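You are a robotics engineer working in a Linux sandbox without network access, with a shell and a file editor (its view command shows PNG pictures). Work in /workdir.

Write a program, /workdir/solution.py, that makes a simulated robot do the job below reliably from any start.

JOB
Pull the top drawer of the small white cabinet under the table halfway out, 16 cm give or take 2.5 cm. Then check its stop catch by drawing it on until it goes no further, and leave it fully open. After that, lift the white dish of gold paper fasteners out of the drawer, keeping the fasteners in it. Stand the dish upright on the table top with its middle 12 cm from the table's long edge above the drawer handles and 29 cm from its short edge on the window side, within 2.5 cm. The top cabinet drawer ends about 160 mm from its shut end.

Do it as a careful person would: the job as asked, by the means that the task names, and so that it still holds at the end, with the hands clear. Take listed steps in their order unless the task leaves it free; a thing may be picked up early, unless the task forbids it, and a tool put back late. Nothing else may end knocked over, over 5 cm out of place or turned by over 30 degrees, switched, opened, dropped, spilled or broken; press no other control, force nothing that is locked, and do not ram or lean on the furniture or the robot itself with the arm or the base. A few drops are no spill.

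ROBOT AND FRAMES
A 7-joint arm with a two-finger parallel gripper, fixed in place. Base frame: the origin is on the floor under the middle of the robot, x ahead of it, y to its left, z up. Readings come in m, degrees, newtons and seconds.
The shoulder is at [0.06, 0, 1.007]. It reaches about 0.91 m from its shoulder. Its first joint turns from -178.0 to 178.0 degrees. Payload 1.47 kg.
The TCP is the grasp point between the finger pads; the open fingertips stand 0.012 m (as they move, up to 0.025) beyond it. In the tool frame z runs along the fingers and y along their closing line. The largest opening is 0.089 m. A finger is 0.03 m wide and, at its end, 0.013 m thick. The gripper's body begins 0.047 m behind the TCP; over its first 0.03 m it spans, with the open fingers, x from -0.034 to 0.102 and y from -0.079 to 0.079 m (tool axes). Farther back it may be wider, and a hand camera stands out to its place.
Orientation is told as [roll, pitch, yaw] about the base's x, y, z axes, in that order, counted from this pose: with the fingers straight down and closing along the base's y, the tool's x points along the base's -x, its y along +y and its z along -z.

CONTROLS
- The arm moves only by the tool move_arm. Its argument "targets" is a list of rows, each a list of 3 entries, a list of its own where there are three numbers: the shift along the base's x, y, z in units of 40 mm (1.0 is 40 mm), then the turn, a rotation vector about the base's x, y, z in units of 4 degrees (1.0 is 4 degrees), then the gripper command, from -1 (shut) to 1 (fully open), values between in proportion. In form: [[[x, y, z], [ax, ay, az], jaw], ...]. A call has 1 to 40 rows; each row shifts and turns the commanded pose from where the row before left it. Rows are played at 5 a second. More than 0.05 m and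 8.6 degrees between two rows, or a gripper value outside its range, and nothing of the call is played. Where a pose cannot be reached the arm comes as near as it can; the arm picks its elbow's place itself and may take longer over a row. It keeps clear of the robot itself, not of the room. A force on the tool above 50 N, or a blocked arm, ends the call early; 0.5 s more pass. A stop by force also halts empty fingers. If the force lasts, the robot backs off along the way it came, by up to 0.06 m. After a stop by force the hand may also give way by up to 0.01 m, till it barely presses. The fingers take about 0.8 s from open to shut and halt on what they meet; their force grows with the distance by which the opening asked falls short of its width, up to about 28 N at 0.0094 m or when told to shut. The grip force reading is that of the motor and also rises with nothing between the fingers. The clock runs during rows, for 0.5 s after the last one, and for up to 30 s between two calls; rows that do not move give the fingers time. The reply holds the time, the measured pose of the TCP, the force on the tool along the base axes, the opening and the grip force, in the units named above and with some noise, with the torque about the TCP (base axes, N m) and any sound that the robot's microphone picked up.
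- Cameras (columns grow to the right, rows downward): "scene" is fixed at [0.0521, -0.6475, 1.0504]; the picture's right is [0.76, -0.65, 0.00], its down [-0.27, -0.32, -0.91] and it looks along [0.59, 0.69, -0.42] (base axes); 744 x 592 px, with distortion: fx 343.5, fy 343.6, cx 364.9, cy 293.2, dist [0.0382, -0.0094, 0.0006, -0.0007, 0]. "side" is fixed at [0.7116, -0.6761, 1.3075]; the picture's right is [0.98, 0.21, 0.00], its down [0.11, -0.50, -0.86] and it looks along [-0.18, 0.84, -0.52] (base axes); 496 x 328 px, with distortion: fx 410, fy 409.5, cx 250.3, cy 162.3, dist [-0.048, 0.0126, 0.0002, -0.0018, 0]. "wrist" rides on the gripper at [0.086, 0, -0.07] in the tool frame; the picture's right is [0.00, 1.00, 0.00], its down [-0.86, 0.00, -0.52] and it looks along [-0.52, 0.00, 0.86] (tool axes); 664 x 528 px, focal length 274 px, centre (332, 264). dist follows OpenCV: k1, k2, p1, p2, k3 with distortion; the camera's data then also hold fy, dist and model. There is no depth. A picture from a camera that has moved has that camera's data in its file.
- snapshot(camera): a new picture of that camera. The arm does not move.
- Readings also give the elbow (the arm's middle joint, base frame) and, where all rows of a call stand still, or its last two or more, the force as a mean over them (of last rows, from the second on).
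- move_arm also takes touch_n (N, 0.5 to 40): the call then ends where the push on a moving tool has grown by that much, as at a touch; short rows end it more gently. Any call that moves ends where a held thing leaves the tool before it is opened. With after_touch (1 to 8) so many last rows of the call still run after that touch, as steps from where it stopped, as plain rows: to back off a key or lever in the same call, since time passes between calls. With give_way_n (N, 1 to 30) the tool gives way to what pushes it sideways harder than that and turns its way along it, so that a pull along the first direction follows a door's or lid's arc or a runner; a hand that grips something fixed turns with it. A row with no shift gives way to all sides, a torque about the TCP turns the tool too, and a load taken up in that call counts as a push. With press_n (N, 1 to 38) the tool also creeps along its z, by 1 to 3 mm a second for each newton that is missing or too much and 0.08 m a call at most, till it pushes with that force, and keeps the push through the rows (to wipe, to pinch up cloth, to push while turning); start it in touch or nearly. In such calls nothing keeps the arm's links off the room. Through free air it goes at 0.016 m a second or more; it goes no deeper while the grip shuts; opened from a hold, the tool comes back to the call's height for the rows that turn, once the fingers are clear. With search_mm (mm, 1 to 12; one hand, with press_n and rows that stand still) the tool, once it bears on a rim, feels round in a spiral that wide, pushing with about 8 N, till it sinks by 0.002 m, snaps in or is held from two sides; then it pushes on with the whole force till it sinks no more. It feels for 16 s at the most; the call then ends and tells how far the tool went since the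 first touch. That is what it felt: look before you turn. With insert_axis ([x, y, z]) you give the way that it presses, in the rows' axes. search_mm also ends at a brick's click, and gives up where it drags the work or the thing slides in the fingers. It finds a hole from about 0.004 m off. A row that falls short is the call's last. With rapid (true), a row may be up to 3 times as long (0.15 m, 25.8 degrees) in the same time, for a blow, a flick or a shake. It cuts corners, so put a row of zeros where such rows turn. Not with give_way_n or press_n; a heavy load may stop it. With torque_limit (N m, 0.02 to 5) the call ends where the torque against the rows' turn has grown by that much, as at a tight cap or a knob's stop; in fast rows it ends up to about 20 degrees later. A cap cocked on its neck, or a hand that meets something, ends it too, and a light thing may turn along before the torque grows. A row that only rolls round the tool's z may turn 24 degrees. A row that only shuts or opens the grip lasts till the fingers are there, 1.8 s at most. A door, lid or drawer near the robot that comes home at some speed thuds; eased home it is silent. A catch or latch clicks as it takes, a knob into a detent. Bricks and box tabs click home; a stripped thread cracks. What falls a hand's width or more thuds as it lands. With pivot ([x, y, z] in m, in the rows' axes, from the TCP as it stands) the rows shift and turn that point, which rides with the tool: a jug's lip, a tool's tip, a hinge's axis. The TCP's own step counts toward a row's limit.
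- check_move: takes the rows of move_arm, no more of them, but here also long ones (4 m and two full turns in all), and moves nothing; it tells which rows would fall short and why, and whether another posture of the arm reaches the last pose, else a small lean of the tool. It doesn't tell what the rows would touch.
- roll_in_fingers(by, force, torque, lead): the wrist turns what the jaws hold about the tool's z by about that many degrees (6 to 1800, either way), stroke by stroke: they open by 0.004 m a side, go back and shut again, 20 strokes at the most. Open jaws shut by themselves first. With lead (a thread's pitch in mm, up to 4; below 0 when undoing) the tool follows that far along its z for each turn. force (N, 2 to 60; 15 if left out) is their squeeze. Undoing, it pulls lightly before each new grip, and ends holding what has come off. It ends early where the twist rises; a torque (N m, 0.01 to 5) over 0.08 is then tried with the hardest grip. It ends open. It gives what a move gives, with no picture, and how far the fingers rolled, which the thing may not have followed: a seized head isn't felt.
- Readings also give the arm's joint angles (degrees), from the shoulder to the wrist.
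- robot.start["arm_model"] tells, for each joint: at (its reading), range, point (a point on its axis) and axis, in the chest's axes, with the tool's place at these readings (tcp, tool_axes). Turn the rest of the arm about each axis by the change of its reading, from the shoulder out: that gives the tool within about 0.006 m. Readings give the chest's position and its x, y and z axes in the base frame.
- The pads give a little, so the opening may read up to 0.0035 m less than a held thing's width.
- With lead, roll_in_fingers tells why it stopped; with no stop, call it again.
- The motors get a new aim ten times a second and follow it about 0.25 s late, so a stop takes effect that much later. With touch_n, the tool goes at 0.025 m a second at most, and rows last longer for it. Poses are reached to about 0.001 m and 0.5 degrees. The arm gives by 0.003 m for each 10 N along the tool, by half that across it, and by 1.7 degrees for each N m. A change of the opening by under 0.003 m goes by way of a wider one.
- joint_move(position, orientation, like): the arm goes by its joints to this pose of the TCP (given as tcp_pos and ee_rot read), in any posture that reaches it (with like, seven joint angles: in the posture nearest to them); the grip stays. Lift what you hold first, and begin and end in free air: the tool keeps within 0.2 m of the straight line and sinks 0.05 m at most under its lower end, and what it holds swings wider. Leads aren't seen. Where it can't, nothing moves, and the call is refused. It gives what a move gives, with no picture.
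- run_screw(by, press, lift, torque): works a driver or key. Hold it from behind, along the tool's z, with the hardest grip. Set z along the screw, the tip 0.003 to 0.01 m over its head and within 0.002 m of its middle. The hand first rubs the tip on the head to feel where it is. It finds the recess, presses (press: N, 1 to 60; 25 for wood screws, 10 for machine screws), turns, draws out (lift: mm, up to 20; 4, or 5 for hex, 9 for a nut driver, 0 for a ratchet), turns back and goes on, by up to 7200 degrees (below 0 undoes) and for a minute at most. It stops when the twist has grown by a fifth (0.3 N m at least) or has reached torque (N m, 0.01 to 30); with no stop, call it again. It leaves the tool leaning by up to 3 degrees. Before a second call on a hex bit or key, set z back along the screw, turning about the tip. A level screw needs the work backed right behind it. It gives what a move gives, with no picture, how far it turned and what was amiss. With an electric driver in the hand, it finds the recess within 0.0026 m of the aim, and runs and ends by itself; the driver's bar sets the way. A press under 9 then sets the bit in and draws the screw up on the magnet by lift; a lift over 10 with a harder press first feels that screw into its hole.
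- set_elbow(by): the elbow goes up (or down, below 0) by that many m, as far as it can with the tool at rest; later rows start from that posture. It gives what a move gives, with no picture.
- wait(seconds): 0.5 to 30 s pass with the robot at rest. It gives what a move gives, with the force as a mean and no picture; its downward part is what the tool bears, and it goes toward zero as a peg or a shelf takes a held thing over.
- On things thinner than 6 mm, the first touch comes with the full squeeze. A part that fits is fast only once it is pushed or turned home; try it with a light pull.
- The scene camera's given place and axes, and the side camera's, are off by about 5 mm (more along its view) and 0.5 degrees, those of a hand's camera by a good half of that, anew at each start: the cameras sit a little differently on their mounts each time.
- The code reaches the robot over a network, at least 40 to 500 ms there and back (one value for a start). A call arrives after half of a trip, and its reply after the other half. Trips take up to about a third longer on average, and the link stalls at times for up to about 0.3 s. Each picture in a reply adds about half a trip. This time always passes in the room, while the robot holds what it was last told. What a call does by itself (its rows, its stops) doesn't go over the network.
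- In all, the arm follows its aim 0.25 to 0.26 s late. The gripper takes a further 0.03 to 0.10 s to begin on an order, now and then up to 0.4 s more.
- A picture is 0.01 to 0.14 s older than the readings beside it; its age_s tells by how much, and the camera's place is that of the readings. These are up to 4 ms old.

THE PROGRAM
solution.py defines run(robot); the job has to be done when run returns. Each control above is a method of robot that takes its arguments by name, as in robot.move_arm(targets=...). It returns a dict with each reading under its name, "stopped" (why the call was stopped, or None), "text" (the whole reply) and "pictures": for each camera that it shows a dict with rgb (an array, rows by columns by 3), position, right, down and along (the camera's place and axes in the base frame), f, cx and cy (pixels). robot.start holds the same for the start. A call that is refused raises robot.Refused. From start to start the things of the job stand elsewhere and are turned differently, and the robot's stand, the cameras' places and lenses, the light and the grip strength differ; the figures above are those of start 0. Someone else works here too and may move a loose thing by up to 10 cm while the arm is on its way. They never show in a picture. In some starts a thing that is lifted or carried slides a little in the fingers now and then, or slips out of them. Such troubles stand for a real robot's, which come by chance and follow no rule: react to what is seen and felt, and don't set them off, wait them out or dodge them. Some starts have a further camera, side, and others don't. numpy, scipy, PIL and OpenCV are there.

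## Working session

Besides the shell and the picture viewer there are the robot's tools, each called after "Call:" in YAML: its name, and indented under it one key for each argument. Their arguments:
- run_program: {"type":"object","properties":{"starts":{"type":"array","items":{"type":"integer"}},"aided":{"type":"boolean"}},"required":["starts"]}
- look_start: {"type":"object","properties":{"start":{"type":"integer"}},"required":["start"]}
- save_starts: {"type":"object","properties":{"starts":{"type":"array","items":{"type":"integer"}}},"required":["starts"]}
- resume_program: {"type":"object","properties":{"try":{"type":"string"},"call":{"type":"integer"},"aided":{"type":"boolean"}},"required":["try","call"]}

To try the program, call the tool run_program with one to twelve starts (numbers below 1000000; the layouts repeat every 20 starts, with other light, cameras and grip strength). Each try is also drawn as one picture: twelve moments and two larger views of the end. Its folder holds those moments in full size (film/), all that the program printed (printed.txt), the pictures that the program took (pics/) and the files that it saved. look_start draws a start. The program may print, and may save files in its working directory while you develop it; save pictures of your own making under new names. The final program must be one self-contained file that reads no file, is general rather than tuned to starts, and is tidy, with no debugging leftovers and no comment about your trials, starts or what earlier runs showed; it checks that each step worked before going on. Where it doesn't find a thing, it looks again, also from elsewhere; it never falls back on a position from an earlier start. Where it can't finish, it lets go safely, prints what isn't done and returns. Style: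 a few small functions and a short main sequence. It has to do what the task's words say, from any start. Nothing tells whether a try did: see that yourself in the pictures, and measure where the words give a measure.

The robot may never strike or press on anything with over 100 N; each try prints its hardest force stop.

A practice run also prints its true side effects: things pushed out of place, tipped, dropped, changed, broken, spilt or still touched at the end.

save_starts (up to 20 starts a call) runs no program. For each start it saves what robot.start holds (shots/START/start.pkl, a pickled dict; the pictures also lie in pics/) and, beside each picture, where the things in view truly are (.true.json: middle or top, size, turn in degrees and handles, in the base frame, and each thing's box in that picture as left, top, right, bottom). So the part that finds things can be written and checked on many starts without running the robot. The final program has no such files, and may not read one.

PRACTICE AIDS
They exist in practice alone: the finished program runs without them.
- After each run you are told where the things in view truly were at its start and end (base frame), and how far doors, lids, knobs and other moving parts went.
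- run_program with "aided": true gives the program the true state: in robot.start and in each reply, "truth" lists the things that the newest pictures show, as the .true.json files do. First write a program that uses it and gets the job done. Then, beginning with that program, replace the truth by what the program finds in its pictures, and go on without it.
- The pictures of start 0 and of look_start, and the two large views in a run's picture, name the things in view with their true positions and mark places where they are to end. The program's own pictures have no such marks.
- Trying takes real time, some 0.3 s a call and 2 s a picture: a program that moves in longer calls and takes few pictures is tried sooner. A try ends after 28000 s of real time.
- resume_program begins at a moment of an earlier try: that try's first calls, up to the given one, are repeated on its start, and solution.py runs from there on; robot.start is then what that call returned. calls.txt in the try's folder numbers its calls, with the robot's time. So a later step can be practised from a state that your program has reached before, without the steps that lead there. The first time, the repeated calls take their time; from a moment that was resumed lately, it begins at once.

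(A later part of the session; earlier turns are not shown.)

```bash
cd /workdir && cat main.py
```

```text
"""Pull the cabinet's top drawer halfway out, then to its stop, and stand the dish in it on the table.

Once the table is found, all work is done in the table's frame: the origin is on the floor under
the front corner on the window side, U runs along the front edge towards the window and V runs
into the table. All looking is done with the wrist camera.
"""
import itertools

import cv2
import numpy as np
from scipy import ndimage
from scipy.spatial.transform import Rotation

U, V, UP = np.eye(3)

# The job.
HALFWAY, HALFWAY_SLACK = 0.16, 0.015
GOAL, GOAL_SLACK = np.array([-0.29, 0.12, 0.0]), 0.018

# Sizes of the furniture and the dish (m, degrees).
TABLE_Z, TABLE_UNDERSIDE, CABINET_TOP = 0.76, 0.725, 0.62
FRONT_HALF, FRONT_TOP, FRONT_THICK, DRAWER_PITCH = 0.117, 0.598, 0.017, 0.096
HANDLE_Z, HANDLE_OUT, HANDLE_FEET, HANDLE_BAR = 0.552, 0.04, 0.056, 0.012
TRAY_HALF, TRAY_FLOOR, TRAY_TOP, DRAWER_TRAVEL = 0.099, 0.515, 0.58, 0.315
DISH_R, DISH_H, DISH_WALL, DISH_FLARE = 0.055, 0.037, 0.007, 22

# The robot.
SHOULDER = np.array([0.06, 0.0, 1.007])
FINGERS_DOWN = np.diag([-1.0, 1.0, -1.0])
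WIDE, NARROW = 0.089, 0.034
CAMERA_TILT = 31


class Stuck(Exception):
    """The job cannot go on."""


# ---------------------------------------------------------------- geometry

def heading(degrees):
    return np.array([np.cos(np.radians(degrees)), np.sin(np.radians(degrees)), 0.0])


def bearing(vector):
    return float(np.degrees(np.arctan2(vector[1], vector[0])))


def turn(axis, degrees):
    return Rotation.from_rotvec(axis * degrees, degrees=True).as_matrix()


def turn_between(start, end):
    return Rotation.from_matrix(end @ start.T).as_rotvec(degrees=True)


def hand(towards, tilt, camera):
    """Tool axes: fingers `tilt` degrees from straight down `towards`, camera on the given side."""
    z = np.sin(np.radians(tilt)) * towards - np.cos(np.radians(tilt)) * UP
    x = camera - (camera @ z) * z
    x = x / np.linalg.norm(x)
    return np.column_stack([x, np.cross(z, x), z])


def grid(origin, across, xs, along, ys):
    return origin + xs[None, :, None] * across + ys[:, None, None] * along


# ---------------------------------------------------------------- the arm

class Arm:
    """The robot's controls, with poses and pictures in a frame of one's choice."""

    def __init__(self, robot):
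        self.robot, self.reading, self.jaw = robot, robot.start, 1.0
        self.set_frame(np.zeros(3), np.eye(3))

    def set_frame(self, origin, axes):
        self.origin, self.axes = origin, axes
        self.shoulder = (SHOULDER - origin) @ axes
        self.aim = self.pos, self.rot

    @property
    def pos(self):
        return (self.reading["tcp_pos"] - self.origin) @ self.axes

    @property
    def rot(self):
        turned = Rotation.from_euler("xyz", self.reading["ee_rot"], degrees=True).as_matrix()
        return self.axes.T @ turned @ FINGERS_DOWN

    def holds(self, thickness):
        return abs(self.reading["gripper_width"] - thickness) < 0.005 and self.reading["grasp_force"] > 5

    def look(self):
        pic = dict(self.robot.snapshot(camera="wrist")["pictures"]["wrist"])
        pic["position"] = pic["position"] - self.origin
        for key in ("position", "right", "down", "along"):
            pic[key] = pic[key] @ self.axes
        return pic

    def row(self, shift, spin):
        return [(self.axes @ shift / 0.04).tolist(), (self.axes @ spin / 4).tolist(), self.jaw]

    def can_reach(self, poses):
        rows = [self.row(b[0] - a[0], turn_between(a[1], b[1])) for a, b in zip([self.aim] + poses, poses)]
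        return "every row is in reach" in self.robot.check_move(targets=rows)["text"]

    def move(self, pos, rot=None, speed=0.13, **limits):
        """Go in a straight line, easing in and out. Tells whether the move was cut short."""
        rot = self.aim[1] if rot is None else rot
        shift, spin = pos - self.aim[0], turn_between(self.aim[1], rot)
        count = max(2, np.linalg.norm(shift) / speed * 5, np.linalg.norm(spin) / 5)
        done = np.linspace(0, 1, int(np.ceil(count)) + 1)
        if "touch_n" not in limits:
            done = np.append(done * done * (3 - 2 * done), 1)
        rows = [self.row(shift * part, spin * part) for part in np.diff(done)]
        for first in range(0, len(rows), 40):
            self.reading = self.robot.move_arm(targets=rows[first:first + 40], **limits)
            if self.reading["stopped"]:
                break
        stopped = bool(self.reading["stopped"])
        self.aim = (self.pos, self.rot) if stopped or "give_way_n" in limits else (pos, rot)
        return stopped

    def travel(self, poses, speed=0.13):
        """Go through free air, where nothing should stop the arm."""
        for pos, rot in poses:
            if self.move(pos, rot, speed) or np.linalg.norm(self.pos - pos) > 0.015:
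                raise Stuck(f"the arm did not get through ({self.reading['stopped'] or 'out of reach'})")

    def swing(self, pos, rot):
        """Go by the joints into an elbow-up posture, or else straight. Tells whether the arm got there."""
        target = self.origin + self.axes @ pos
        angles = Rotation.from_matrix(self.axes @ rot @ FINGERS_DOWN).as_euler("xyz", degrees=True)
        try:
            self.reading = self.robot.joint_move(position=target.tolist(), orientation=angles.tolist(),
                                                 like=[bearing(target - SHOULDER), 0, 0, 110, 0, 50, 0])
            self.aim = self.pos, self.rot
        except self.robot.Refused:
            if self.can_reach([(pos, rot)]):
                self.travel([(pos, rot)])
        return np.linalg.norm(self.pos - pos) < 0.015

    def set_jaws(self, opening, **limits):
        self.jaw = 2 * opening / WIDE - 1
        self.reading = self.robot.move_arm(targets=[self.row(np.zeros(3), np.zeros(3))] * 4, **limits)
        if limits or self.reading["stopped"]:
            self.aim = self.pos, self.rot


# ---------------------------------------------------------------- seeing

def lightness(pic, blur=0.7):
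    """Log brightness of a wrist picture, without the part that the open hand covers."""
    image = np.log(cv2.GaussianBlur(pic["rgb"].mean(axis=2, dtype=np.float32), (0, 0), blur) + 8)
    image[305:, :237] = image[305:, 428:] = image[475:] = np.nan
    return image


def sample(pic, image, points):
    """The image's values at a grid of points in the room; NaN where they are out of view."""
    rays = points - pic["position"]
    depth = np.maximum(rays @ pic["along"], 1e-3)
    col = pic["cx"] + pic["f"] * (rays @ pic["right"]) / depth
    row = pic["cy"] + pic["f"] * (rays @ pic["down"]) / depth
    return cv2.remap(image, col.astype(np.float32), row.astype(np.float32), cv2.INTER_LINEAR, borderValue=np.nan)


def mean_rise(views, axis):
    """How brightness rises along an axis, as a mean over the views that show each spot."""
    rise = np.clip(np.gradient(views, axis=axis), -0.5, 0.5)
    return np.nansum(rise, axis=0) / np.maximum(np.isfinite(rise).sum(axis=0), 1)


def fit_corner(pics, around, reach, step, yaws):
    """The bright right-hand corner at table height that faces the robot: (place, yaw of V), or None."""
    images = [lightness(pic, 250 * step) for pic in pics]
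    xs, ys = np.arange(-reach - 0.8, reach + step, step), np.arange(-reach - step, reach + 0.4, step)
    long, short = int(0.8 / step), int(0.4 / step)
    best, found = 0.2, None
    for yaw in yaws:
        points = grid(around, heading(yaw - 90), xs, heading(yaw), ys)
        views = np.array([sample(pic, image, points) for pic, image in zip(pics, images)])
        front, side = np.cumsum(mean_rise(views, 1), axis=1), np.cumsum(-mean_rise(views, 2), axis=0)
        front = (front[:-short, long:] - front[:-short, :-long]) / long
        side = (side[short:, long:] - side[:-short, long:]) / short
        corners = points[:-short, long:]
        possible = (corners @ heading(yaw) > 0.25) & (np.linalg.norm(corners - SHOULDER, axis=2) < 1.15)
        score = np.sqrt(front.clip(0) * side.clip(0)) * possible
        peak = np.unravel_index(score.argmax(), score.shape)
        if score[peak] > best:
            best, found = score[peak], (corners[peak], yaw)
    return found


def thin_lines(view, axis):
    """How much each spot is darker, or lighter, than both its neighbours along an axis."""
    before, after = np.roll(view, 2, axis), np.roll(view, -2, axis)
    dark, light = np.minimum(before, after) - view, view - np.maximum(before, after)
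    return np.nan_to_num(np.maximum(dark, light)).clip(0, 0.1)


def fit_front(pic, along):
    """The spot on the floor under the top drawer's face, found by its seams and handle feet, or None."""
    step, image = 0.002, lightness(pic)
    xs, zs = along + np.arange(-0.39, 0.39, step), FRONT_TOP - step * np.arange(-5, 75)
    half, pitch, feet, drop = (round(size / step) for size in
                               (FRONT_HALF, DRAWER_PITCH, HANDLE_FEET, FRONT_TOP - HANDLE_Z))
    best, found = 0.032, None
    for depth in np.arange(-0.08, 0.14, step):
        view = sample(pic, image, grid(depth * V, U, xs, UP, zs))
        upright = ndimage.gaussian_filter1d(thin_lines(view, 1)[5:].mean(axis=0), 1)
        level = ndimage.gaussian_filter1d(thin_lines(view, 0), 1, axis=0)[5:]
        level = ndimage.uniform_filter1d(level, 2 * half, axis=1)
        rough = np.nan_to_num(np.abs(view - cv2.blur(view, (5, 5)))).clip(0, 0.1)
        foot = cv2.blur(rough, (9, 9))[5 + drop]
        parts = [np.roll(upright, half), np.roll(upright, -half), level[0], level[pitch],
                 np.roll(foot, feet), np.roll(foot, -feet)]
        score = np.exp(np.log(np.array(parts) + 0.002).mean(axis=0))
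        if score.max() > best:
            best, found = score.max(), xs[score.argmax()] * U + depth * V
    return found


def fit_opening(pic, front):
    """How far the drawer is out, by the white top edge of its face; 0 where that edge is not in view."""
    xs, outs = np.arange(-0.1, 0.1, 0.004), np.arange(0.06, 0.4, 0.001)
    view = sample(pic, lightness(pic), grid(front + FRONT_TOP * UP, U, xs, -V, outs))
    fall = np.nan_to_num(np.roll(view, 3, axis=0) - np.roll(view, -3, axis=0))[3:-3]
    edge = np.median(fall, axis=1) + np.percentile(fall, 20, axis=1)
    return outs[3 + edge.argmax()] if edge.max() > 0.6 else 0.0


def fit_dish(pic, low, high, floor):
    """The foot of a dish that stands at height `floor` with its middle between two corners, or None."""
    step, pad = 0.001, 0.06
    xs, ys = (np.arange(low[k] - pad, high[k] + pad, step) for k in (0, 1))
    points = grid((floor + DISH_H) * UP, U, xs, V, ys)
    image = np.log(cv2.GaussianBlur(pic["rgb"].mean(axis=2, dtype=np.float32), (0, 0), 0.7) + 8)
    view = ndimage.gaussian_filter(sample(pic, image, points), 1)
    rise_v, rise_u = np.nan_to_num(np.gradient(view))
    strength = np.hypot(rise_u, rise_v) + (0.05 if floor < TABLE_Z else 0.004)
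    rise_u, rise_v, edge = rise_u / strength, rise_v / strength, round(pad / step)
    votes = np.zeros((len(ys) - 2 * edge, len(xs) - 2 * edge))
    for angle in range(0, 360, 4):
        c, s, _ = heading(angle)
        row, col = edge + round(s * DISH_R / step), edge + round(c * DISH_R / step)
        spot = np.s_[row:row + votes.shape[0], col:col + votes.shape[1]]
        fall = -c * rise_u[spot] - s * rise_v[spot]
        votes += (fall.clip(0) if floor < TABLE_Z else fall) ** 4 / 90
    votes = ndimage.gaussian_filter(votes, 1)
    row, col = np.unravel_index(votes.argmax(), votes.shape)
    return points[edge + row, edge + col] - DISH_H * UP if votes[row, col] > 0.12 else None


# ---------------------------------------------------------------- finding the furniture

def find_table(arm):
    """Look round from high up, measure the table's corner from above it and work in its frame."""
    pics = []
    for sweep in ((0, -55, 55), (110, 28, -28, -110)):
        for azimuth in sweep:
            out = heading(azimuth)
            if arm.swing(SHOULDER + 0.42 * out + 0.24 * UP, hand(out, CAMERA_TILT, out)):
                pics.append(arm.look())
        rough = pics and fit_corner(pics, TABLE_Z * UP, 1.1, 0.012, np.arange(-180, 180, 2))
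        if not rough:
            continue
        corner, yaw = rough
        u, v = heading(yaw - 90), heading(yaw)
        for back in (0.22, 0.3):
            if arm.swing(corner - back * u - 0.015 * v + 0.27 * UP, hand(v, CAMERA_TILT, v)):
                fine = fit_corner([arm.look()], corner, 0.05, 0.002, yaw + np.arange(-4, 4, 0.2))
                if fine:
                    arm.set_frame(fine[0] - TABLE_Z * UP, turn(UP, fine[1] - 90))
                    return
    raise Stuck("the table's corner was not found")


def perch(along):
    """The pose in front of the table, over the drawer's way, from which each step starts."""
    return along * U - 0.14 * V + 0.98 * UP, hand(V, 0, V)


def go_to_perch(arm, along):
    """Rise as the hand stands, then take up the perch in a fresh posture with the hand open."""
    pos, rot = perch(along)
    arm.move(pos)
    if arm.pos[2] < 0.9 or not arm.swing(pos, rot):
        raise Stuck("the arm did not get back above the drawer")
    arm.set_jaws(WIDE)


def find_front(arm):
    """Look under the table's front edge, from one place after another, for the shut top drawer."""
    for along, side in itertools.product(GOAL[0] + np.array([0, -0.25, -0.5]), (-1, 1)):
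        view = along * U - 0.16 * V + 0.75 * UP, hand(V, 30, side * U)
        if arm.swing(*perch(along)) and arm.can_reach([view]):
            arm.travel([view])
            front = fit_front(arm.look(), along)
            go_to_perch(arm, along)
            if front is not None:
                return front
    raise Stuck("the cabinet's top drawer was not found")


# ---------------------------------------------------------------- the drawer

def drawer_grips(face, out):
    """Ways to hold the drawer, best first: (TCP, tool axes, thickness of what is held).

    The top edge of the face serves where the robot's stand keeps the hand from following the handle.
    """
    for tilt, side in itertools.product((45, 35, 55, 28), (-1, 1)):
        rot = hand(V, tilt, side * U)
        yield face - HANDLE_OUT * V + HANDLE_Z * UP - 0.005 * rot[:, 2], rot, HANDLE_BAR
    if out > 0.1:
        for tilt, side in itertools.product((10, 0), (-1, 1)):
            yield face + FRONT_THICK / 2 * V + (FRONT_TOP + 0.01) * UP, hand(V, tilt, side * U), FRONT_THICK


def leave_drawer(pos, rot):
    """Poses that back the hand off a grip on the drawer and raise it clear of the table's edge."""
    back = pos - 0.045 * rot[:, 2]
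    return [(back, rot), (np.array([pos[0], min(pos[1] + 0.05, -0.15), 0.76]), rot)]


def plan_pull(arm, front, out, to):
    """The first grip that the arm can take, draw from `out` to `to` and leave again, or None."""
    for pos, rot, thickness in drawer_grips(front - out * V, out):
        end = pos - (to - out) * V
        if arm.can_reach(leave_drawer(pos, rot)[::-1] + [(pos, rot), (end, rot)] + leave_drawer(end, rot)):
            return pos, rot, thickness
    return None


def draw_to_stop(arm, thickness):
    """Pull till a second, firmer pull gains nothing. Tells whether the stop was felt."""
    for _ in range(4):
        start = arm.pos
        felt = arm.move(start - 0.19 * V, speed=0.025, touch_n=12, give_way_n=6)
        if not arm.holds(thickness):
            return False
        if felt and (start - arm.pos) @ V < 0.004:
            return True
    return False


def pull_drawer(arm, front, out, grip, to=None):
    """Take hold, draw the drawer to `to` or else to its stop, let go and look.

    Gives how far the drawer is out, and whether it was left at its stop.
    """
    pos, rot, thickness = grip
    arm.set_jaws(thickness + 0.022)
    arm.travel(leave_drawer(pos, rot)[::-1])
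    arm.move(pos, speed=0.025, touch_n=4)
    arm.set_jaws(0, give_way_n=4)
    start, at_stop = arm.pos, False
    if arm.holds(thickness) and to is None:
        at_stop = draw_to_stop(arm, thickness)
    elif arm.holds(thickness):
        arm.move(start - (to - out) * V, speed=0.04, give_way_n=6)
    drawn = out + (start - arm.pos) @ V
    arm.set_jaws(thickness + 0.018)
    back, clear = leave_drawer(arm.pos, arm.rot)
    arm.move(*back, speed=0.06)
    arm.move(*clear)
    go_to_perch(arm, front[0])
    seen = fit_opening(arm.look(), front)
    return (drawn, at_stop) if abs(seen - drawn) < 0.015 else (seen, False)


def open_halfway(arm):
    """Gives the shut drawer's place and how far the drawer is out. A cramped arm does it in two pulls."""
    out = 0.0
    for _ in range(5):
        if out == 0:
            front = find_front(arm)
        for to in (HALFWAY, 0.115):
            grip = plan_pull(arm, front, out, to + 0.03)
            if grip:
                break
        else:
            raise Stuck("no grip on the drawer is in reach")
        out, _ = pull_drawer(arm, front, out, grip, to)
        if abs(out - HALFWAY) < HALFWAY_SLACK:
            return front, out
    raise Stuck("the drawer did not come to halfway")


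def open_fully(arm, front, out):
    for _ in range(4):
        grip = plan_pull(arm, front, out, DRAWER_TRAVEL + 0.03) or plan_pull(arm, front, out, DRAWER_TRAVEL + 0.005)
        if not grip:
            raise Stuck("no grip on the drawer is in reach")
        out, at_stop = pull_drawer(arm, front, out, grip)
        if at_stop:
            return out
    raise Stuck("the drawer's stop was not felt")


# ---------------------------------------------------------------- the dish

def hand_outline():
    """Points on the outside of the narrowly opened hand, its camera and the wrist, in tool axes."""
    half = NARROW / 2
    slices = [(-0.016, 0.016, half + 0.007, 0.025), (-0.016, 0.016, half + 0.014, 0.014),
              (-0.016, 0.016, half + 0.018, -0.018), (-0.015, 0.015, half + 0.033, -0.035),
              (-0.008, 0.008, 0.078, -0.046), (-0.008, 0.008, 0.089, -0.07), (-0.03, 0.034, 0.053, -0.048),
              (0.07, 0.11, 0.016, -0.068), (0.07, 0.11, 0.016, -0.1), (-0.062, 0, 0.02, -0.085)]
    points = [(x, y, z) for x0, x1, side, z in slices
              for x in np.linspace(x0, x1, 3) for y in np.linspace(-side, side, 7)]
    points += [0.056 * heading(angle) - back * UP for angle in range(0, 360, 30)
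               for back in np.arange(0.12, 0.3, 0.02)]
    return np.array(points)


def furniture(front, out):
    """Boxes (low corner, high corner) round the table top, the cabinet and the open drawer's sides and face."""
    u, face = front[0], front[1] - out
    return np.array([[(-2, 0, TABLE_UNDERSIDE), (0, 1, TABLE_Z)],
                     [(u - 0.14, front[1], 0), (u + 0.14, 1, CABINET_TOP)],
                     [(u - FRONT_HALF, face, 0), (u + FRONT_HALF, face + FRONT_THICK + 0.003, FRONT_TOP)],
                     [(u - TRAY_HALF - 0.004, face, 0), (u - TRAY_HALF, 1, TRAY_TOP)],
                     [(u + TRAY_HALF, face, 0), (u + TRAY_HALF + 0.004, 1, TRAY_TOP)]])


def clearance(poses, boxes, outline):
    """The least distance between the hand and the boxes along a path."""
    least = np.inf
    for (start, rot), (end, _) in zip(poses, poses[1:]):
        points = (np.linspace(start, end, 12)[:, None] + outline @ rot.T).reshape(-1, 1, 3)
        gaps = np.maximum(np.maximum(boxes[:, 0] - points, points - boxes[:, 1]), 0)
        least = min(least, np.linalg.norm(gaps, axis=2).min())
    return least


def rim_pose(foot, azimuth, lean, side):
    """The hand astride the dish's wall at this azimuth, leaning outwards; `side` is the camera's."""
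    out = heading(azimuth)
    radius = DISH_R - DISH_WALL / 2 - 0.004 * (1 - lean / DISH_FLARE)
    rise = DISH_H + 0.002 + 0.005 * (1 - lean / DISH_FLARE)
    return foot + radius * out + rise * UP, hand(-out, lean, side * heading(azimuth + 90))


def backed_off(pose, distance=0.05):
    return pose[0] - distance * pose[1][:, 2], pose[1]


def pick_path(foot, azimuth, lean, side, front, out):
    """Poses for taking the dish: over it, before the rim, on the rim, just lifted and up at carrying height."""
    grip = rim_pose(foot, azimuth, lean, side)
    near = backed_off(grip)
    free = foot.copy()
    if foot[2] < TABLE_Z:
        room = TRAY_HALF - DISH_R - 0.025
        free[0] = np.clip(foot[0], front[0] - room, front[0] + room)
        free[1] = np.clip(foot[1], front[1] - out + FRONT_THICK + DISH_R + 0.02, -0.11)
    lifted = rim_pose((foot + free) / 2 + 0.025 * UP, azimuth, DISH_FLARE, side)
    high = rim_pose(np.append(free[:2], TABLE_Z + 0.04), azimuth, DISH_FLARE, side)
    return [(np.append(near[0][:2], 0.88), grip[1]), near, grip, lifted, high]


def place_path(azimuth, swivel, side):
    """Poses that swivel the level dish on its way to the goal: half turned, over the goal and standing on it."""
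    return [rim_pose(GOAL + (TABLE_Z + up) * UP - back * V, azimuth + part * swivel, DISH_FLARE, side)
            for part, back, up in ((0.5, 0.21, 0.04), (1, 0, 0.04), (1, 0, 0))]


def plan_carry(arm, foot, front, out):
    """The roomiest grip on the rim from which the dish can also be set down, with the hand on the near side."""
    boxes, outline, options = furniture(front, out), hand_outline(), []
    facing = bearing(arm.shoulder - GOAL)
    for azimuth, lean, side in itertools.product(range(0, 360, 15), (DISH_FLARE, 11, 0), (-1, 1)):
        pick = pick_path(foot, azimuth, lean, side, front, out)
        room = clearance(pick, boxes, outline)
        if room > 0.005:
            for end in (facing, facing - 30, facing + 30):
                swivel = (end - azimuth + 180) % 360 - 180
                merit = 1000 * min(room, 0.02) + lean / 2.5 - abs(swivel) / 30 - abs(end - facing) / 20
                if heading(end) @ V < 0.1:
                    options.append((merit, pick, place_path(azimuth, swivel, side)))
    options.sort(key=lambda option: -option[0])
    for _, pick, place in options[:60]:
        if arm.can_reach(pick + place + [backed_off(place[-1])]):
            return pick, place
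    raise Stuck("no grip on the dish is in reach")


def find_dish_in_drawer(arm, front, out):
    low = front + (DISH_R - TRAY_HALF - 0.01) * U + (DISH_R - out) * V
    high = front + (TRAY_HALF - DISH_R + 0.01) * U - 0.02 * V
    return fit_dish(arm.look(), low, high, TRAY_FLOOR)


def move_dish(arm, front, out):
    foot = find_dish_in_drawer(arm, front, out)
    if foot is None:
        raise Stuck("the dish was not found")
    pick, place = plan_carry(arm, foot, front, out)
    arm.set_jaws(NARROW)
    arm.travel(pick[:2])
    fit_dish(arm.look(), foot - 0.04, foot + 0.04, foot[2])
    arm.move(*pick[2], speed=0.02, touch_n=3)
    arm.set_jaws(0)
    arm.look()
    for pose in pick[3:] + place[:2]:
        arm.travel([pose], speed=0.07)
        arm.look()
    arm.move(place[2][0] - 0.01 * UP, speed=0.015, touch_n=2.5)
    arm.set_jaws(0.028)
    arm.travel([backed_off(arm.aim)], speed=0.05)
    arm.travel([(arm.pos + 0.08 * UP, arm.rot)])
    arm.set_jaws(WIDE)
    arm.swing(GOAL - 0.1 * V + 0.97 * UP, hand(V, CAMERA_TILT, V))
    fit_dish(arm.look(), GOAL - 0.05, GOAL + 0.05, TABLE_Z)


def run(robot):
    arm = Arm(robot)
    try:
        find_table(arm)
        front, out = open_halfway(arm)
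        out = open_fully(arm, front, out)
        move_dish(arm, front, out)
    except (Stuck, robot.Refused) as trouble:
        print(f"Not done: {trouble}")
```

```bash
cd /workdir && cat dev.py mk.sh summ.py truth.py mont.py; ls runs | tail -20
```

```text
# ================= dev wrapper =================
_run = run
class _Spy:
    def __init__(s, robot):
        s.r, s.start, s.Refused, s.f, s.n = robot, robot.start, robot.Refused, open('log.txt', 'w'), 0
    def __getattr__(s, name):
        def call(**k):
            import sys
            fr = sys._getframe(1); who = []
            while fr and fr.f_code.co_name != 'run':
                who.append(fr.f_code.co_name); fr = fr.f_back
            s.n += 1; who = '<'.join(who[:3]); opt = {a: b for a, b in k.items() if a.endswith('_n')}
            try: r = getattr(s.r, name)(**k)
            except s.Refused as e:
                s.f.write(f'{s.n} {who} REFUSED {e}\n'); raise
            a = _ARM[0]; o = ''
            if 'tcp_pos' in r:
                o = f"t{r['time_s']} p{np.round((r['tcp_pos']-a.origin)@a.axes,4).tolist()} F{np.round(r['contact_force']@a.axes,1).tolist()} w{r['gripper_width']}/{r['grasp_force']} q{[round(x) for x in r['joint angles']]} {opt or ''} {(r['stopped'] or '')[:70]}"
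                o += ''.join(' | '+l for l in r['text'].split('\n') if 'sound' in l or 'heard' in l or 'short' in l)
            elif name == 'check_move': o = r['text'][:130]
            elif 'truth' in r:
                o = str([(np.round((t['centre']-a.origin)@a.axes,3).tolist(), t['tilt']) for t in r['truth'] if t['name'] in ('bead dish','paper fastener')])
            s.f.write(f'{s.n} {who} {o}\n'); s.f.flush()
            return r
        return call
_ARM = []
_init = Arm.__init__
def _new(self, robot): _init(self, robot); _ARM.append(self)
Arm.__init__ = _new
def run(robot):
    spy = _Spy(robot)
    for name in ('fit_corner', 'fit_front', 'fit_opening', 'fit_dish', 'pull_drawer'):
        def wrap(f, name=name):
            def g(*a, **k):
                r = f(*a, **k); spy.f.write(f'   {name} -> {r}\n'); return r
            return g
        globals()[name] = wrap(globals()[name])
    _run(spy)
#!/bin/sh
cd /workdir; cat main.py dev.py > solution.py; python3 -c "import solution"
import sys,glob,re
for d in sorted(glob.glob(f'runs/{sys.argv[1]}*')):
    L=open(d+'/log.txt').read().split('\n'); print('==',d, 'checks',sum('can_reach' in l for l in L))
    for l in L:
        if re.search(sys.argv[2],l): print(re.sub(r'np.float64|array|0000000+\d|9999999+\d|stopped in |<g| the force on the tool changed.*','',l)[:int(sys.argv[3]) if len(sys.argv)>3 else 170])
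import json,pickle,numpy as np,glob
def table_frame(s):
    th={t['name']:t for t in json.load(open(f'/workdir/shots/{s}/pics/000_scene.true.json'))['things']}
    d=th['top cabinet drawer']; v=-np.array(d['axis']); v/=np.linalg.norm(v)
    u=np.array([v[1],-v[0],0]); h=np.array(d['handles'][0])
    c=h+0.29*u+0.01*v; c[2]=0
    return c,u,v
def ray(p,px):
    px=np.asarray(px,float)
    return np.array(p['along'])+np.outer((px[...,0].ravel()-p['cx'])/p['f'],p['right'])+np.outer((px[...,1].ravel()-p['cy'])/p['f'],p['down'])
def onplane(p,px,n,d):
    r=ray(p,px); o=np.array(p['position']); t=(d-o@n)/(r@n); return o+r*t[:,None]
def proj(p,P):
    d=np.asarray(P)-p['position']; z=d@p['along']; return np.stack([p['cx']+p['f']*(d@p['right'])/z,p['cy']+p['f']*(d@p['down'])/z],-1)
def ortho(p,o,a,b,ra,rb,res):
    import cv2
    A,B=np.meshgrid(np.arange(*ra,res),np.arange(*rb,res))
    q=proj(p,o+A[...,None]*a+B[...,None]*b).astype(np.float32)
    return cv2.remap(np.ascontiguousarray(p['rgb'][...,::-1]),q[...,0],q[...,1],cv2.INTER_CUBIC)
def loadpics(run,cam='wrist'):
    import cv2
    out=[]
    for f in sorted(glob.glob(f'/workdir/runs/{run}/pics/*_{cam}.json')):
        p={k:(np.array(x) if isinstance(x,list) else x) for k,x in json.load(open(f)).items()}
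        p['rgb']=np.ascontiguousarray(cv2.imread(f[:-5]+'.png')[...,::-1]); p['file']=f[:-5]+'.png'; out.append(p)
    return out
import sys, numpy as np, cv2
def mont(ims, cols, w, out, labels=None):
    t=[]
    for i,im in enumerate(ims):
        if isinstance(im,str): im=cv2.imread(im)
        h=int(im.shape[0]*w/im.shape[1]); im=cv2.resize(im,(w,h),interpolation=cv2.INTER_AREA if w<im.shape[1] else cv2.INTER_CUBIC)
        cv2.putText(im,str(labels[i] if labels else i),(5,20),0,0.6,(0,0,255),2)
        t.append(im)
    H=max(x.shape[0] for x in t)
    t=[np.pad(x,((0,H-x.shape[0]),(0,0),(0,0))) for x in t]
    while len(t)%cols: t.append(np.zeros_like(t[0]))
    cv2.imwrite(out,np.vstack([np.hstack(t[i:i+cols]) for i in range(0,len(t),cols)]))
import pickle
def pk(f):
    r=pickle.load(open(f,'rb')); p=list(r['pictures'].values())[0]; return p
def bgr(f): return np.ascontiguousarray(pk(f)['rgb'][...,::-1])
006_start0
007_start0
008_start0
009_start1
009_start10
009_start12
009_start15
009_start16
009_start17
009_start19
009_start20
009_start4
009_start5
009_start6
009_start8
010_start16
011_start0
011_start16
011_start5
011_start6
```

```bash
cd /workdir && python3 summ.py 011_start5 'move_dish|fit_dish|plan_carry' 260 | cut -c1-260; ls runs/011_start5 runs/011_start5/pics | head -60; cat runs/011_start5/printed.txt
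```

```text
== runs/011_start5 checks 4
45 look<find_dish_in_drawer<move_dish [([-0.288, 0.009, 0.534], 0)]
   fit_dish -> [-0.288      0.0026318  0.515    ]
46 can_reach<plan_carry<move_dish every row is in reach
47 set_jaws<move_dish t102.3 p[-0.284, -0.1406, 0.9798] F[-0.5, 0.1, 0.1] w0.0342/0.0 q[54, 10, -42, 106, 7, 67, 55]  
48 move<travel<move_dish t106.9 p[-0.2881, -0.0674, 0.8801] F[-0.6, 0.1, -0.3] w0.0342/0.0 q[44, 18, -32, 118, -16, 37, -19]  
49 move<travel<move_dish t109.9 p[-0.2879, -0.0669, 0.6] F[0.4, 0.1, -0.6] w0.0342/0.1 q[35, 58, -23, 110, -10, 6, -11]  
50 look<move_dish [([-0.288, 0.009, 0.534], 0), ([-0.297, -0.003, 0.528], 0), ([-0.276, 0.009, 0.528], 0), ([-0.297, 0.021, 0.528], 0)]
   fit_dish -> [-0.287      0.0086318  0.515    ]
51 move<move_dish t113.3 p[-0.2875, -0.0486, 0.5542] F[-0.6, 0.7, 1.0] w0.0342/0.0 q[32, 67, -21, 103, -10, 4, -11] {'touch_n': 3} 
52 set_jaws<move_dish t115.0 p[-0.2875, -0.0485, 0.5546] F[0.1, 0.8, 0.9] w0.0063/28.2 q[32, 67, -22, 103, -10, 4, -11]  
53 look<move_dish [([-0.288, 0.004, 0.534], 0), ([-0.296, -0.008, 0.528], 0), ([-0.276, 0.003, 0.528], 0), ([-0.295, 0.016, 0.528], 0)]
54 move<travel<move_dish t117.0 p[-0.288, -0.1051, 0.578] F[0.4, 0.1, -0.8] w0.0063/27.3 q[40, 61, -24, 112, -9, 4, -7]  
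55 look<move_dish [([-0.288, -0.053, 0.557], 0), ([-0.296, -0.064, 0.551], 0), ([-0.276, -0.054, 0.551], 0), ([-0.296, -0.041, 0.551], 0)]
56 move<travel<move_dish t120.0 p[-0.2907, -0.1347, 0.7177] F[-2.7, -0.6, 1.7] w0.0001/22.7 q[51, 37, -31, 125, -10, 14, -10]  row 12: the held thing left the tool; the commanded pose is
runs/011_start5:
calls.txt
film
film.png
log.txt
pics
printed.txt
solution.py

runs/011_start5/pics:
000_scene.json
000_scene.png
000_side.json
000_side.png
000_wrist.json
000_wrist.png
002_wrist.json
002_wrist.png
005_wrist.json
005_wrist.png
007_wrist.json
007_wrist.png
010_wrist.json
010_wrist.png
015_wrist.json
015_wrist.png
037_wrist.json
037_wrist.png
057_wrist.json
057_wrist.png
058_wrist.json
058_wrist.png
064_wrist.json
064_wrist.png
068_wrist.json
068_wrist.png
070_wrist.json
070_wrist.png
Not done: the arm did not get through (stopped in row 12: the held thing left the tool; the commanded pose is now the measured one)
```

```bash
cd /workdir && for s in 0 16 6; do python3 summ.py 011_start$s 'move_dish|fit_dish' 230 | cut -c1-230; done
```

```text
== runs/011_start0 checks 4
45 look<find_dish_in_drawer<move_dish [([-0.286, -0.207, 0.534], 0)]
   fit_dish -> [-0.292      -0.20366252  0.515     ]
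46 can_reach<plan_carry<move_dish every row is in reach
47 set_jaws<move_dish t105.2 p[-0.2875, -0.1399, 0.9801] F[0.7, 0.6, -0.2] w0.0339/0.0 q[-21, 10, 30, 105, -5, 67, -34]  
48 move<travel<move_dish t108.6 p[-0.257, -0.1422, 0.8797] F[0.1, -0.8, -0.1] w0.0339/0.0 q[-14, 38, 29, 80, -19, 88, -88]  
49 move<travel<move_dish t111.7 p[-0.2577, -0.1424, 0.6] F[1.1, 1.3, -0.9] w0.0339/0.1 q[-9, 67, 20, 78, -27, 62, -84]  
50 look<move_dish [([-0.286, -0.207, 0.534], 0), ([-0.294, -0.195, 0.528], 0), ([-0.274, -0.206, 0.528], 0), ([-0.294, -0.219, 0.528], 0)]
   fit_dish -> [-0.289      -0.20966252  0.515     ]
51 move<move_dish t115.1 p[-0.2672, -0.1591, 0.5515] F[0.2, 0.8, 0.7] w0.0339/0.1 q[-9, 72, 19, 79, -28, 56, -84] {'touch_n': 3} 
52 set_jaws<move_dish t116.9 p[-0.2668, -0.1588, 0.5525] F[0.1, -0.5, 2.1] w0.0077/28.2 q[-9, 72, 19, 79, -28, 57, -84]  
53 look<move_dish [([-0.289, -0.204, 0.535], 3), ([-0.296, -0.191, 0.528], 3), ([-0.279, -0.206, 0.53], 3), ([-0.3, -0.214, 0.529], 3)]
54 move<travel<move_dish t118.4 p[-0.2671, -0.1569, 0.5791] F[0.1, 0.9, -1.0] w0.0073/28.0 q[-10, 67, 19, 82, -28, 58, -83]  
55 look<move_dish [([-0.291, -0.202, 0.559], 3), ([-0.298, -0.188, 0.553], 3), ([-0.281, -0.203, 0.554], 3), ([-0.303, -0.212, 0.553], 3)]
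56 move<travel<move_dish t123.2 p[-0.2666, -0.1543, 0.8389] F[-0.3, -0.0, -1.4] w0.0069/28.4 q[-16, 38, 29, 88, -19, 81, -87]  
57 look<move_dish [([-0.293, -0.201, 0.815], 3), ([-0.305, -0.194, 0.808], 3), ([-0.293, -0.214, 0.809], 3), ([-0.315, -0.219, 0.808], 3)]
58 move<travel<move_dish t127.8 p[-0.2447, -0.1144, 0.8387] F[-0.1, -1.1, -1.5] w0.0069/27.9 q[-18, 33, 20, 97, 12, 60, -25]  
59 look<move_dish [([-0.293, -0.09, 0.814], 3), ([-0.286, -0.078, 0.808], 3), ([-0.307, -0.091, 0.808], 3), ([-0.313, -0.071, 0.807], 3)]
60 move<travel<move_dish t132.4 p[-0.3123, 0.0732, 0.8381] F[-0.5, 0.2, -0.7] w0.0069/27.8 q[28, 37, -9, 95, 11, 27, 83]  
61 look<move_dish [([-0.29, 0.122, 0.813], 3), ([-0.28, 0.118, 0.807], 3), ([-0.294, 0.138, 0.807], 3), ([-0.274, 0.145, 0.806], 3)]
62 move<move_dish t136.1 p[-0.3123, 0.0738, 0.8035] F[0.1, -0.2, -0.8] w0.0069/28.9 q[27, 41, -8, 95, 12, 23, 82] {'touch_n': 2.5} row 14:
63 set_jaws<move_dish t137.8 p[-0.3124, 0.0737, 0.8035] F[-0.5, 0.4, -0.7] w0.0281/0.1 q[27, 41, -8, 95, 12, 23, 82]  
64 move<travel<move_dish t139.6 p[-0.3203, 0.0555, 0.8495] F[-0.2, -0.2, -0.1] w0.0281/0.0 q[28, 33, -10, 100, 11, 26, 82]  
65 move<travel<move_dish t141.2 p[-0.3208, 0.0548, 0.9295] F[-0.1, 0.5, 0.1] w0.0281/0.0 q[30, 26, -12, 97, 8, 36, 84]  
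66 set_jaws<move_dish t143.3 p[-0.3208, 0.0548, 0.9297] F[0.8, 0.1, -0.3] w0.0888/0.1 q[30, 26, -12, 97, 8, 36, 84]  
67 swing<move_dish t146.5 p[-0.2901, 0.0197, 0.9708] F[-0.1, 0.6, 1.1] w0.0888/0.0 q[-16, 21, 32, 104, 10, 32, -40]  
68 look<move_dish [([-0.29, 0.122, 0.778], 0), ([-0.28, 0.118, 0.772], 0), ([-0.294, 0.138, 0.772], 0)]
   fit_dish -> [-0.293  0.123  0.76 ]
== runs/011_start16 checks 32
73 look<find_dish_in_drawer<move_dish [([-0.288, -0.04, 0.534], 0)]
   fit_dish -> [-0.289  -0.0386  0.515 ]
74 can_reach<plan_carry<move_dish every row is in reach
75 set_jaws<move_dish t120.9 p[-0.2895, -0.1398, 0.9796] F[0.2, -0.6, 0.3] w0.034/0.1 q[-3, -25, 1, 139, 1, 66, -2]  
76 move<travel<move_dish t125.7 p[-0.2895, -0.1095, 0.8798] F[-0.2, -0.4, 0.0] w0.034/0.1 q[13, -24, -18, 164, -17, 18, -79]  
77 move<travel<move_dish t128.9 p[-0.2898, -0.1089, 0.5992] F[1.0, -0.4, 0.2] w0.034/0.0 q[7, 53, -10, 149, -9, -44, -79]  
78 look<move_dish [([-0.288, -0.04, 0.534], 0), ([-0.296, -0.052, 0.528], 0), ([-0.276, -0.04, 0.528], 0), ([-0.296, -0.028, 0.528], 0)]
   fit_dish -> [-0.291  -0.0436  0.515 ]
79 move<move_dish t132.8 p[-0.2897, -0.0914, 0.5533] F[0.2, 0.6, 0.4] w0.034/0.1 q[7, 62, -9, 140, -9, -44, -79] {'touch_n': 3} 
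80 set_jaws<move_dish t134.8 p[-0.2897, -0.0914, 0.5534] F[0.3, 1.0, 0.4] w0.0071/21.6 q[7, 62, -9, 140, -9, -44, -79]  
81 look<move_dish [([-0.29, -0.04, 0.534], 1), ([-0.298, -0.052, 0.528], 1), ([-0.279, -0.039, 0.528], 1), ([-0.298, -0.028, 0.528], 1)]
82 move<travel<move_dish t137.1 p[-0.2902, -0.1269, 0.5786] F[-0.2, -0.3, -0.3] w0.0071/21.8 q[8, 58, -10, 149, -8, -49, -79]  
83 look<move_dish [([-0.29, -0.075, 0.559], 1), ([-0.298, -0.087, 0.553], 1), ([-0.279, -0.074, 0.553], 1), ([-0.299, -0.064, 0.553], 1)]
84 move<travel<move_dish t142.4 p[-0.2901, -0.1627, 0.8392] F[-1.1, 1.8, -0.5] w0.0071/21.9 q[-4, -27, 7, 176, 13, 10, -101]  
85 look<move_dish [([-0.29, -0.111, 0.82], 1), ([-0.298, -0.122, 0.814], 1), ([-0.279, -0.109, 0.814], 1), ([-0.299, -0.098, 0.813], 1)]
86 move<travel<move_dish t144.4 p[-0.2916, -0.1434, 0.8389] F[-0.2, -0.7, -1.5] w0.0071/22.1 q[-5, -22, 8, 172, 13, 8, -100]  
87 look<move_dish [([-0.291, -0.092, 0.819], 1), ([-0.3, -0.103, 0.813], 1), ([-0.28, -0.09, 0.813], 1), ([-0.3, -0.079, 0.813], 1)]
88 move<travel<move_dish t149.0 p[-0.2916, 0.0673, 0.8388] F[0.3, -0.8, -1.0] w0.0071/22.0 q[-10, 15, 9, 130, -9, 13, -84]  
89 look<move_dish [([-0.291, 0.119, 0.819], 1), ([-0.299, 0.108, 0.813], 1), ([-0.28, 0.121, 0.813], 1), ([-0.3, 0.132, 0.813], 1)]
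90 move<move_dish t153.5 p[-0.2914, 0.0686, 0.798] F[0.8, -0.4, 0.3] w0.0071/21.7 q[-7, 21, 5, 130, -12, 7, -80] {'touch_n': 2.5} row 16:
91 set_jaws<move_dish t155.5 p[-0.2915, 0.0686, 0.798] F[-0.1, 0.3, 0.6] w0.0279/0.1 q[-7, 21, 5, 130, -12, 7, -80]  
92 move<travel<move_dish t157.5 p[-0.2925, 0.0492, 0.8439] F[0.5, -0.4, -0.1] w0.0279/0.1 q[-11, 12, 10, 134, -8, 12, -83]  
93 move<travel<move_dish t159.3 p[-0.2925, 0.0484, 0.9249] F[-0.4, 0.6, -0.8] w0.0279/0.1 q[-13, 2, 12, 131, -2, 26, -89]  
94 set_jaws<move_dish t161.6 p[-0.2921, 0.0482, 0.9245] F[-0.9, -0.6, -0.6] w0.089/0.0 q[-13, 2, 12, 131, -2, 26, -89]  
95 swing<move_dish t164.1 p[-0.2908, 0.0199, 0.97] F[0.1, 0.3, 0.6] w0.089/0.1 q[-22, -11, 21, 141, 12, 19, -9]  
96 look<move_dish [([-0.29, 0.12, 0.778], 0), ([-0.299, 0.11, 0.772], 0), ([-0.28, 0.122, 0.772], 0), ([-0.299, 0.134, 0.772], 0)]
   fit_dish -> [-0.291  0.123  0.76 ]
== runs/011_start6 checks 6
47 look<find_dish_in_drawer<move_dish [([-0.29, -0.026, 0.534], 0)]
   fit_dish -> [-0.29      -0.0205177  0.515    ]
48 can_reach<plan_carry<move_dish every row is in reach
49 set_jaws<move_dish t126.8 p[-0.2953, -0.1398, 0.9797] F[-0.4, -0.9, -0.7] w0.0337/0.0 q[36, 10, -4, 102, 1, 68, -13]  
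50 move<travel<move_dish t131.3 p[-0.3082, -0.0885, 0.8821] F[0.1, -0.1, 0.3] w0.0337/0.0 q[30, 14, 5, 123, -8, 21, -78]  
51 move<travel<move_dish t134.7 p[-0.3066, -0.0905, 0.6018] F[0.1, 0.2, -0.4] w0.0337/0.1 q[39, 56, -7, 113, -15, -12, -68]  
52 look<move_dish [([-0.29, -0.026, 0.534], 0), ([-0.298, -0.038, 0.528], 0), ([-0.279, -0.026, 0.528], 0), ([-0.298, -0.014, 0.528], 0)]
   fit_dish -> [-0.295     -0.0265177  0.515    ]
53 move<move_dish t139.0 p[-0.302, -0.0698, 0.5545] F[-0.1, 0.6, -0.2] w0.0337/0.1 q[38, 66, -6, 102, -15, -11, -68] {'touch_n': 3} 
54 set_jaws<move_dish t141.2 p[-0.3014, -0.0706, 0.5543] F[-0.4, 0.4, 0.3] w0.0078/28.1 q[38, 66, -6, 102, -15, -11, -68]  
55 look<move_dish [([-0.289, -0.021, 0.535], 2), ([-0.296, -0.033, 0.53], 2), ([-0.277, -0.021, 0.529], 2), ([-0.295, -0.009, 0.529], 2)]
56 move<travel<move_dish t143.9 p[-0.3015, -0.1134, 0.5792] F[0.4, -0.5, -1.2] w0.0078/27.9 q[39, 59, -8, 115, -15, -17, -68]  
57 look<move_dish [([-0.288, -0.064, 0.56], 2), ([-0.296, -0.075, 0.554], 2), ([-0.277, -0.064, 0.554], 2), ([-0.296, -0.052, 0.554], 2)]
58 move<travel<move_dish t149.7 p[-0.3015, -0.1594, 0.8401] F[-0.6, -1.1, -0.8] w0.0078/28.1 q[21, 8, 11, 139, -12, 10, -77]  
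59 look<move_dish [([-0.288, -0.11, 0.821], 2), ([-0.296, -0.122, 0.815], 2), ([-0.276, -0.109, 0.815], 2), ([-0.296, -0.097, 0.815], 2)]
60 move<travel<move_dish t152.0 p[-0.2994, -0.1391, 0.8406] F[-0.1, -0.3, -0.6] w0.0078/28.2 q[20, 12, 12, 136, -10, 11, -82]  
61 look<move_dish [([-0.289, -0.089, 0.822], 1), ([-0.296, -0.101, 0.816], 1), ([-0.277, -0.088, 0.816], 1), ([-0.297, -0.077, 0.816], 1)]
62 move<travel<move_dish t157.0 p[-0.2969, 0.0684, 0.8395] F[-0.4, 0.5, -0.6] w0.0078/27.9 q[28, 45, 10, 81, -12, 32, -83]  
63 look<move_dish [([-0.289, 0.119, 0.821], 1), ([-0.296, 0.107, 0.815], 1), ([-0.278, 0.121, 0.814], 1), ([-0.298, 0.131, 0.814], 1)]
64 move<move_dish t162.3 p[-0.2962, 0.0685, 0.7974] F[-0.1, 0.5, -1.8] w0.0078/28.2 q[29, 49, 9, 82, -13, 28, -82] {'touch_n': 2.5} row 17:
65 set_jaws<move_dish t164.5 p[-0.2972, 0.0678, 0.7973] F[0.6, 0.8, 0.0] w0.028/0.0 q[29, 49, 9, 82, -13, 28, -82]  
66 move<travel<move_dish t167.0 p[-0.2997, 0.0502, 0.8427] F[-0.4, 0.2, -0.5] w0.028/0.0 q[28, 41, 11, 88, -12, 30, -82]  
67 move<travel<move_dish t168.9 p[-0.3007, 0.0506, 0.9201] F[-0.1, -0.1, 0.0] w0.028/0.0 q[26, 35, 13, 84, -11, 39, -84]  
68 set_jaws<move_dish t171.4 p[-0.3005, 0.0506, 0.9203] F[0.6, 0.5, 1.1] w0.0887/0.1 q[26, 35, 13, 84, -11, 39, -84]  
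69 swing<move_dish t174.1 p[-0.2895, 0.0199, 0.9706] F[0.1, 0.0, 0.2] w0.0887/0.0 q[33, 22, 1, 99, 11, 28, -19]  
70 look<move_dish [([-0.289, 0.117, 0.778], 0), ([-0.296, 0.104, 0.772], 0), ([-0.278, 0.118, 0.772], 0), ([-0.298, 0.128, 0.772], 0)]
   fit_dish -> [-0.29   0.121  0.76 ]
```

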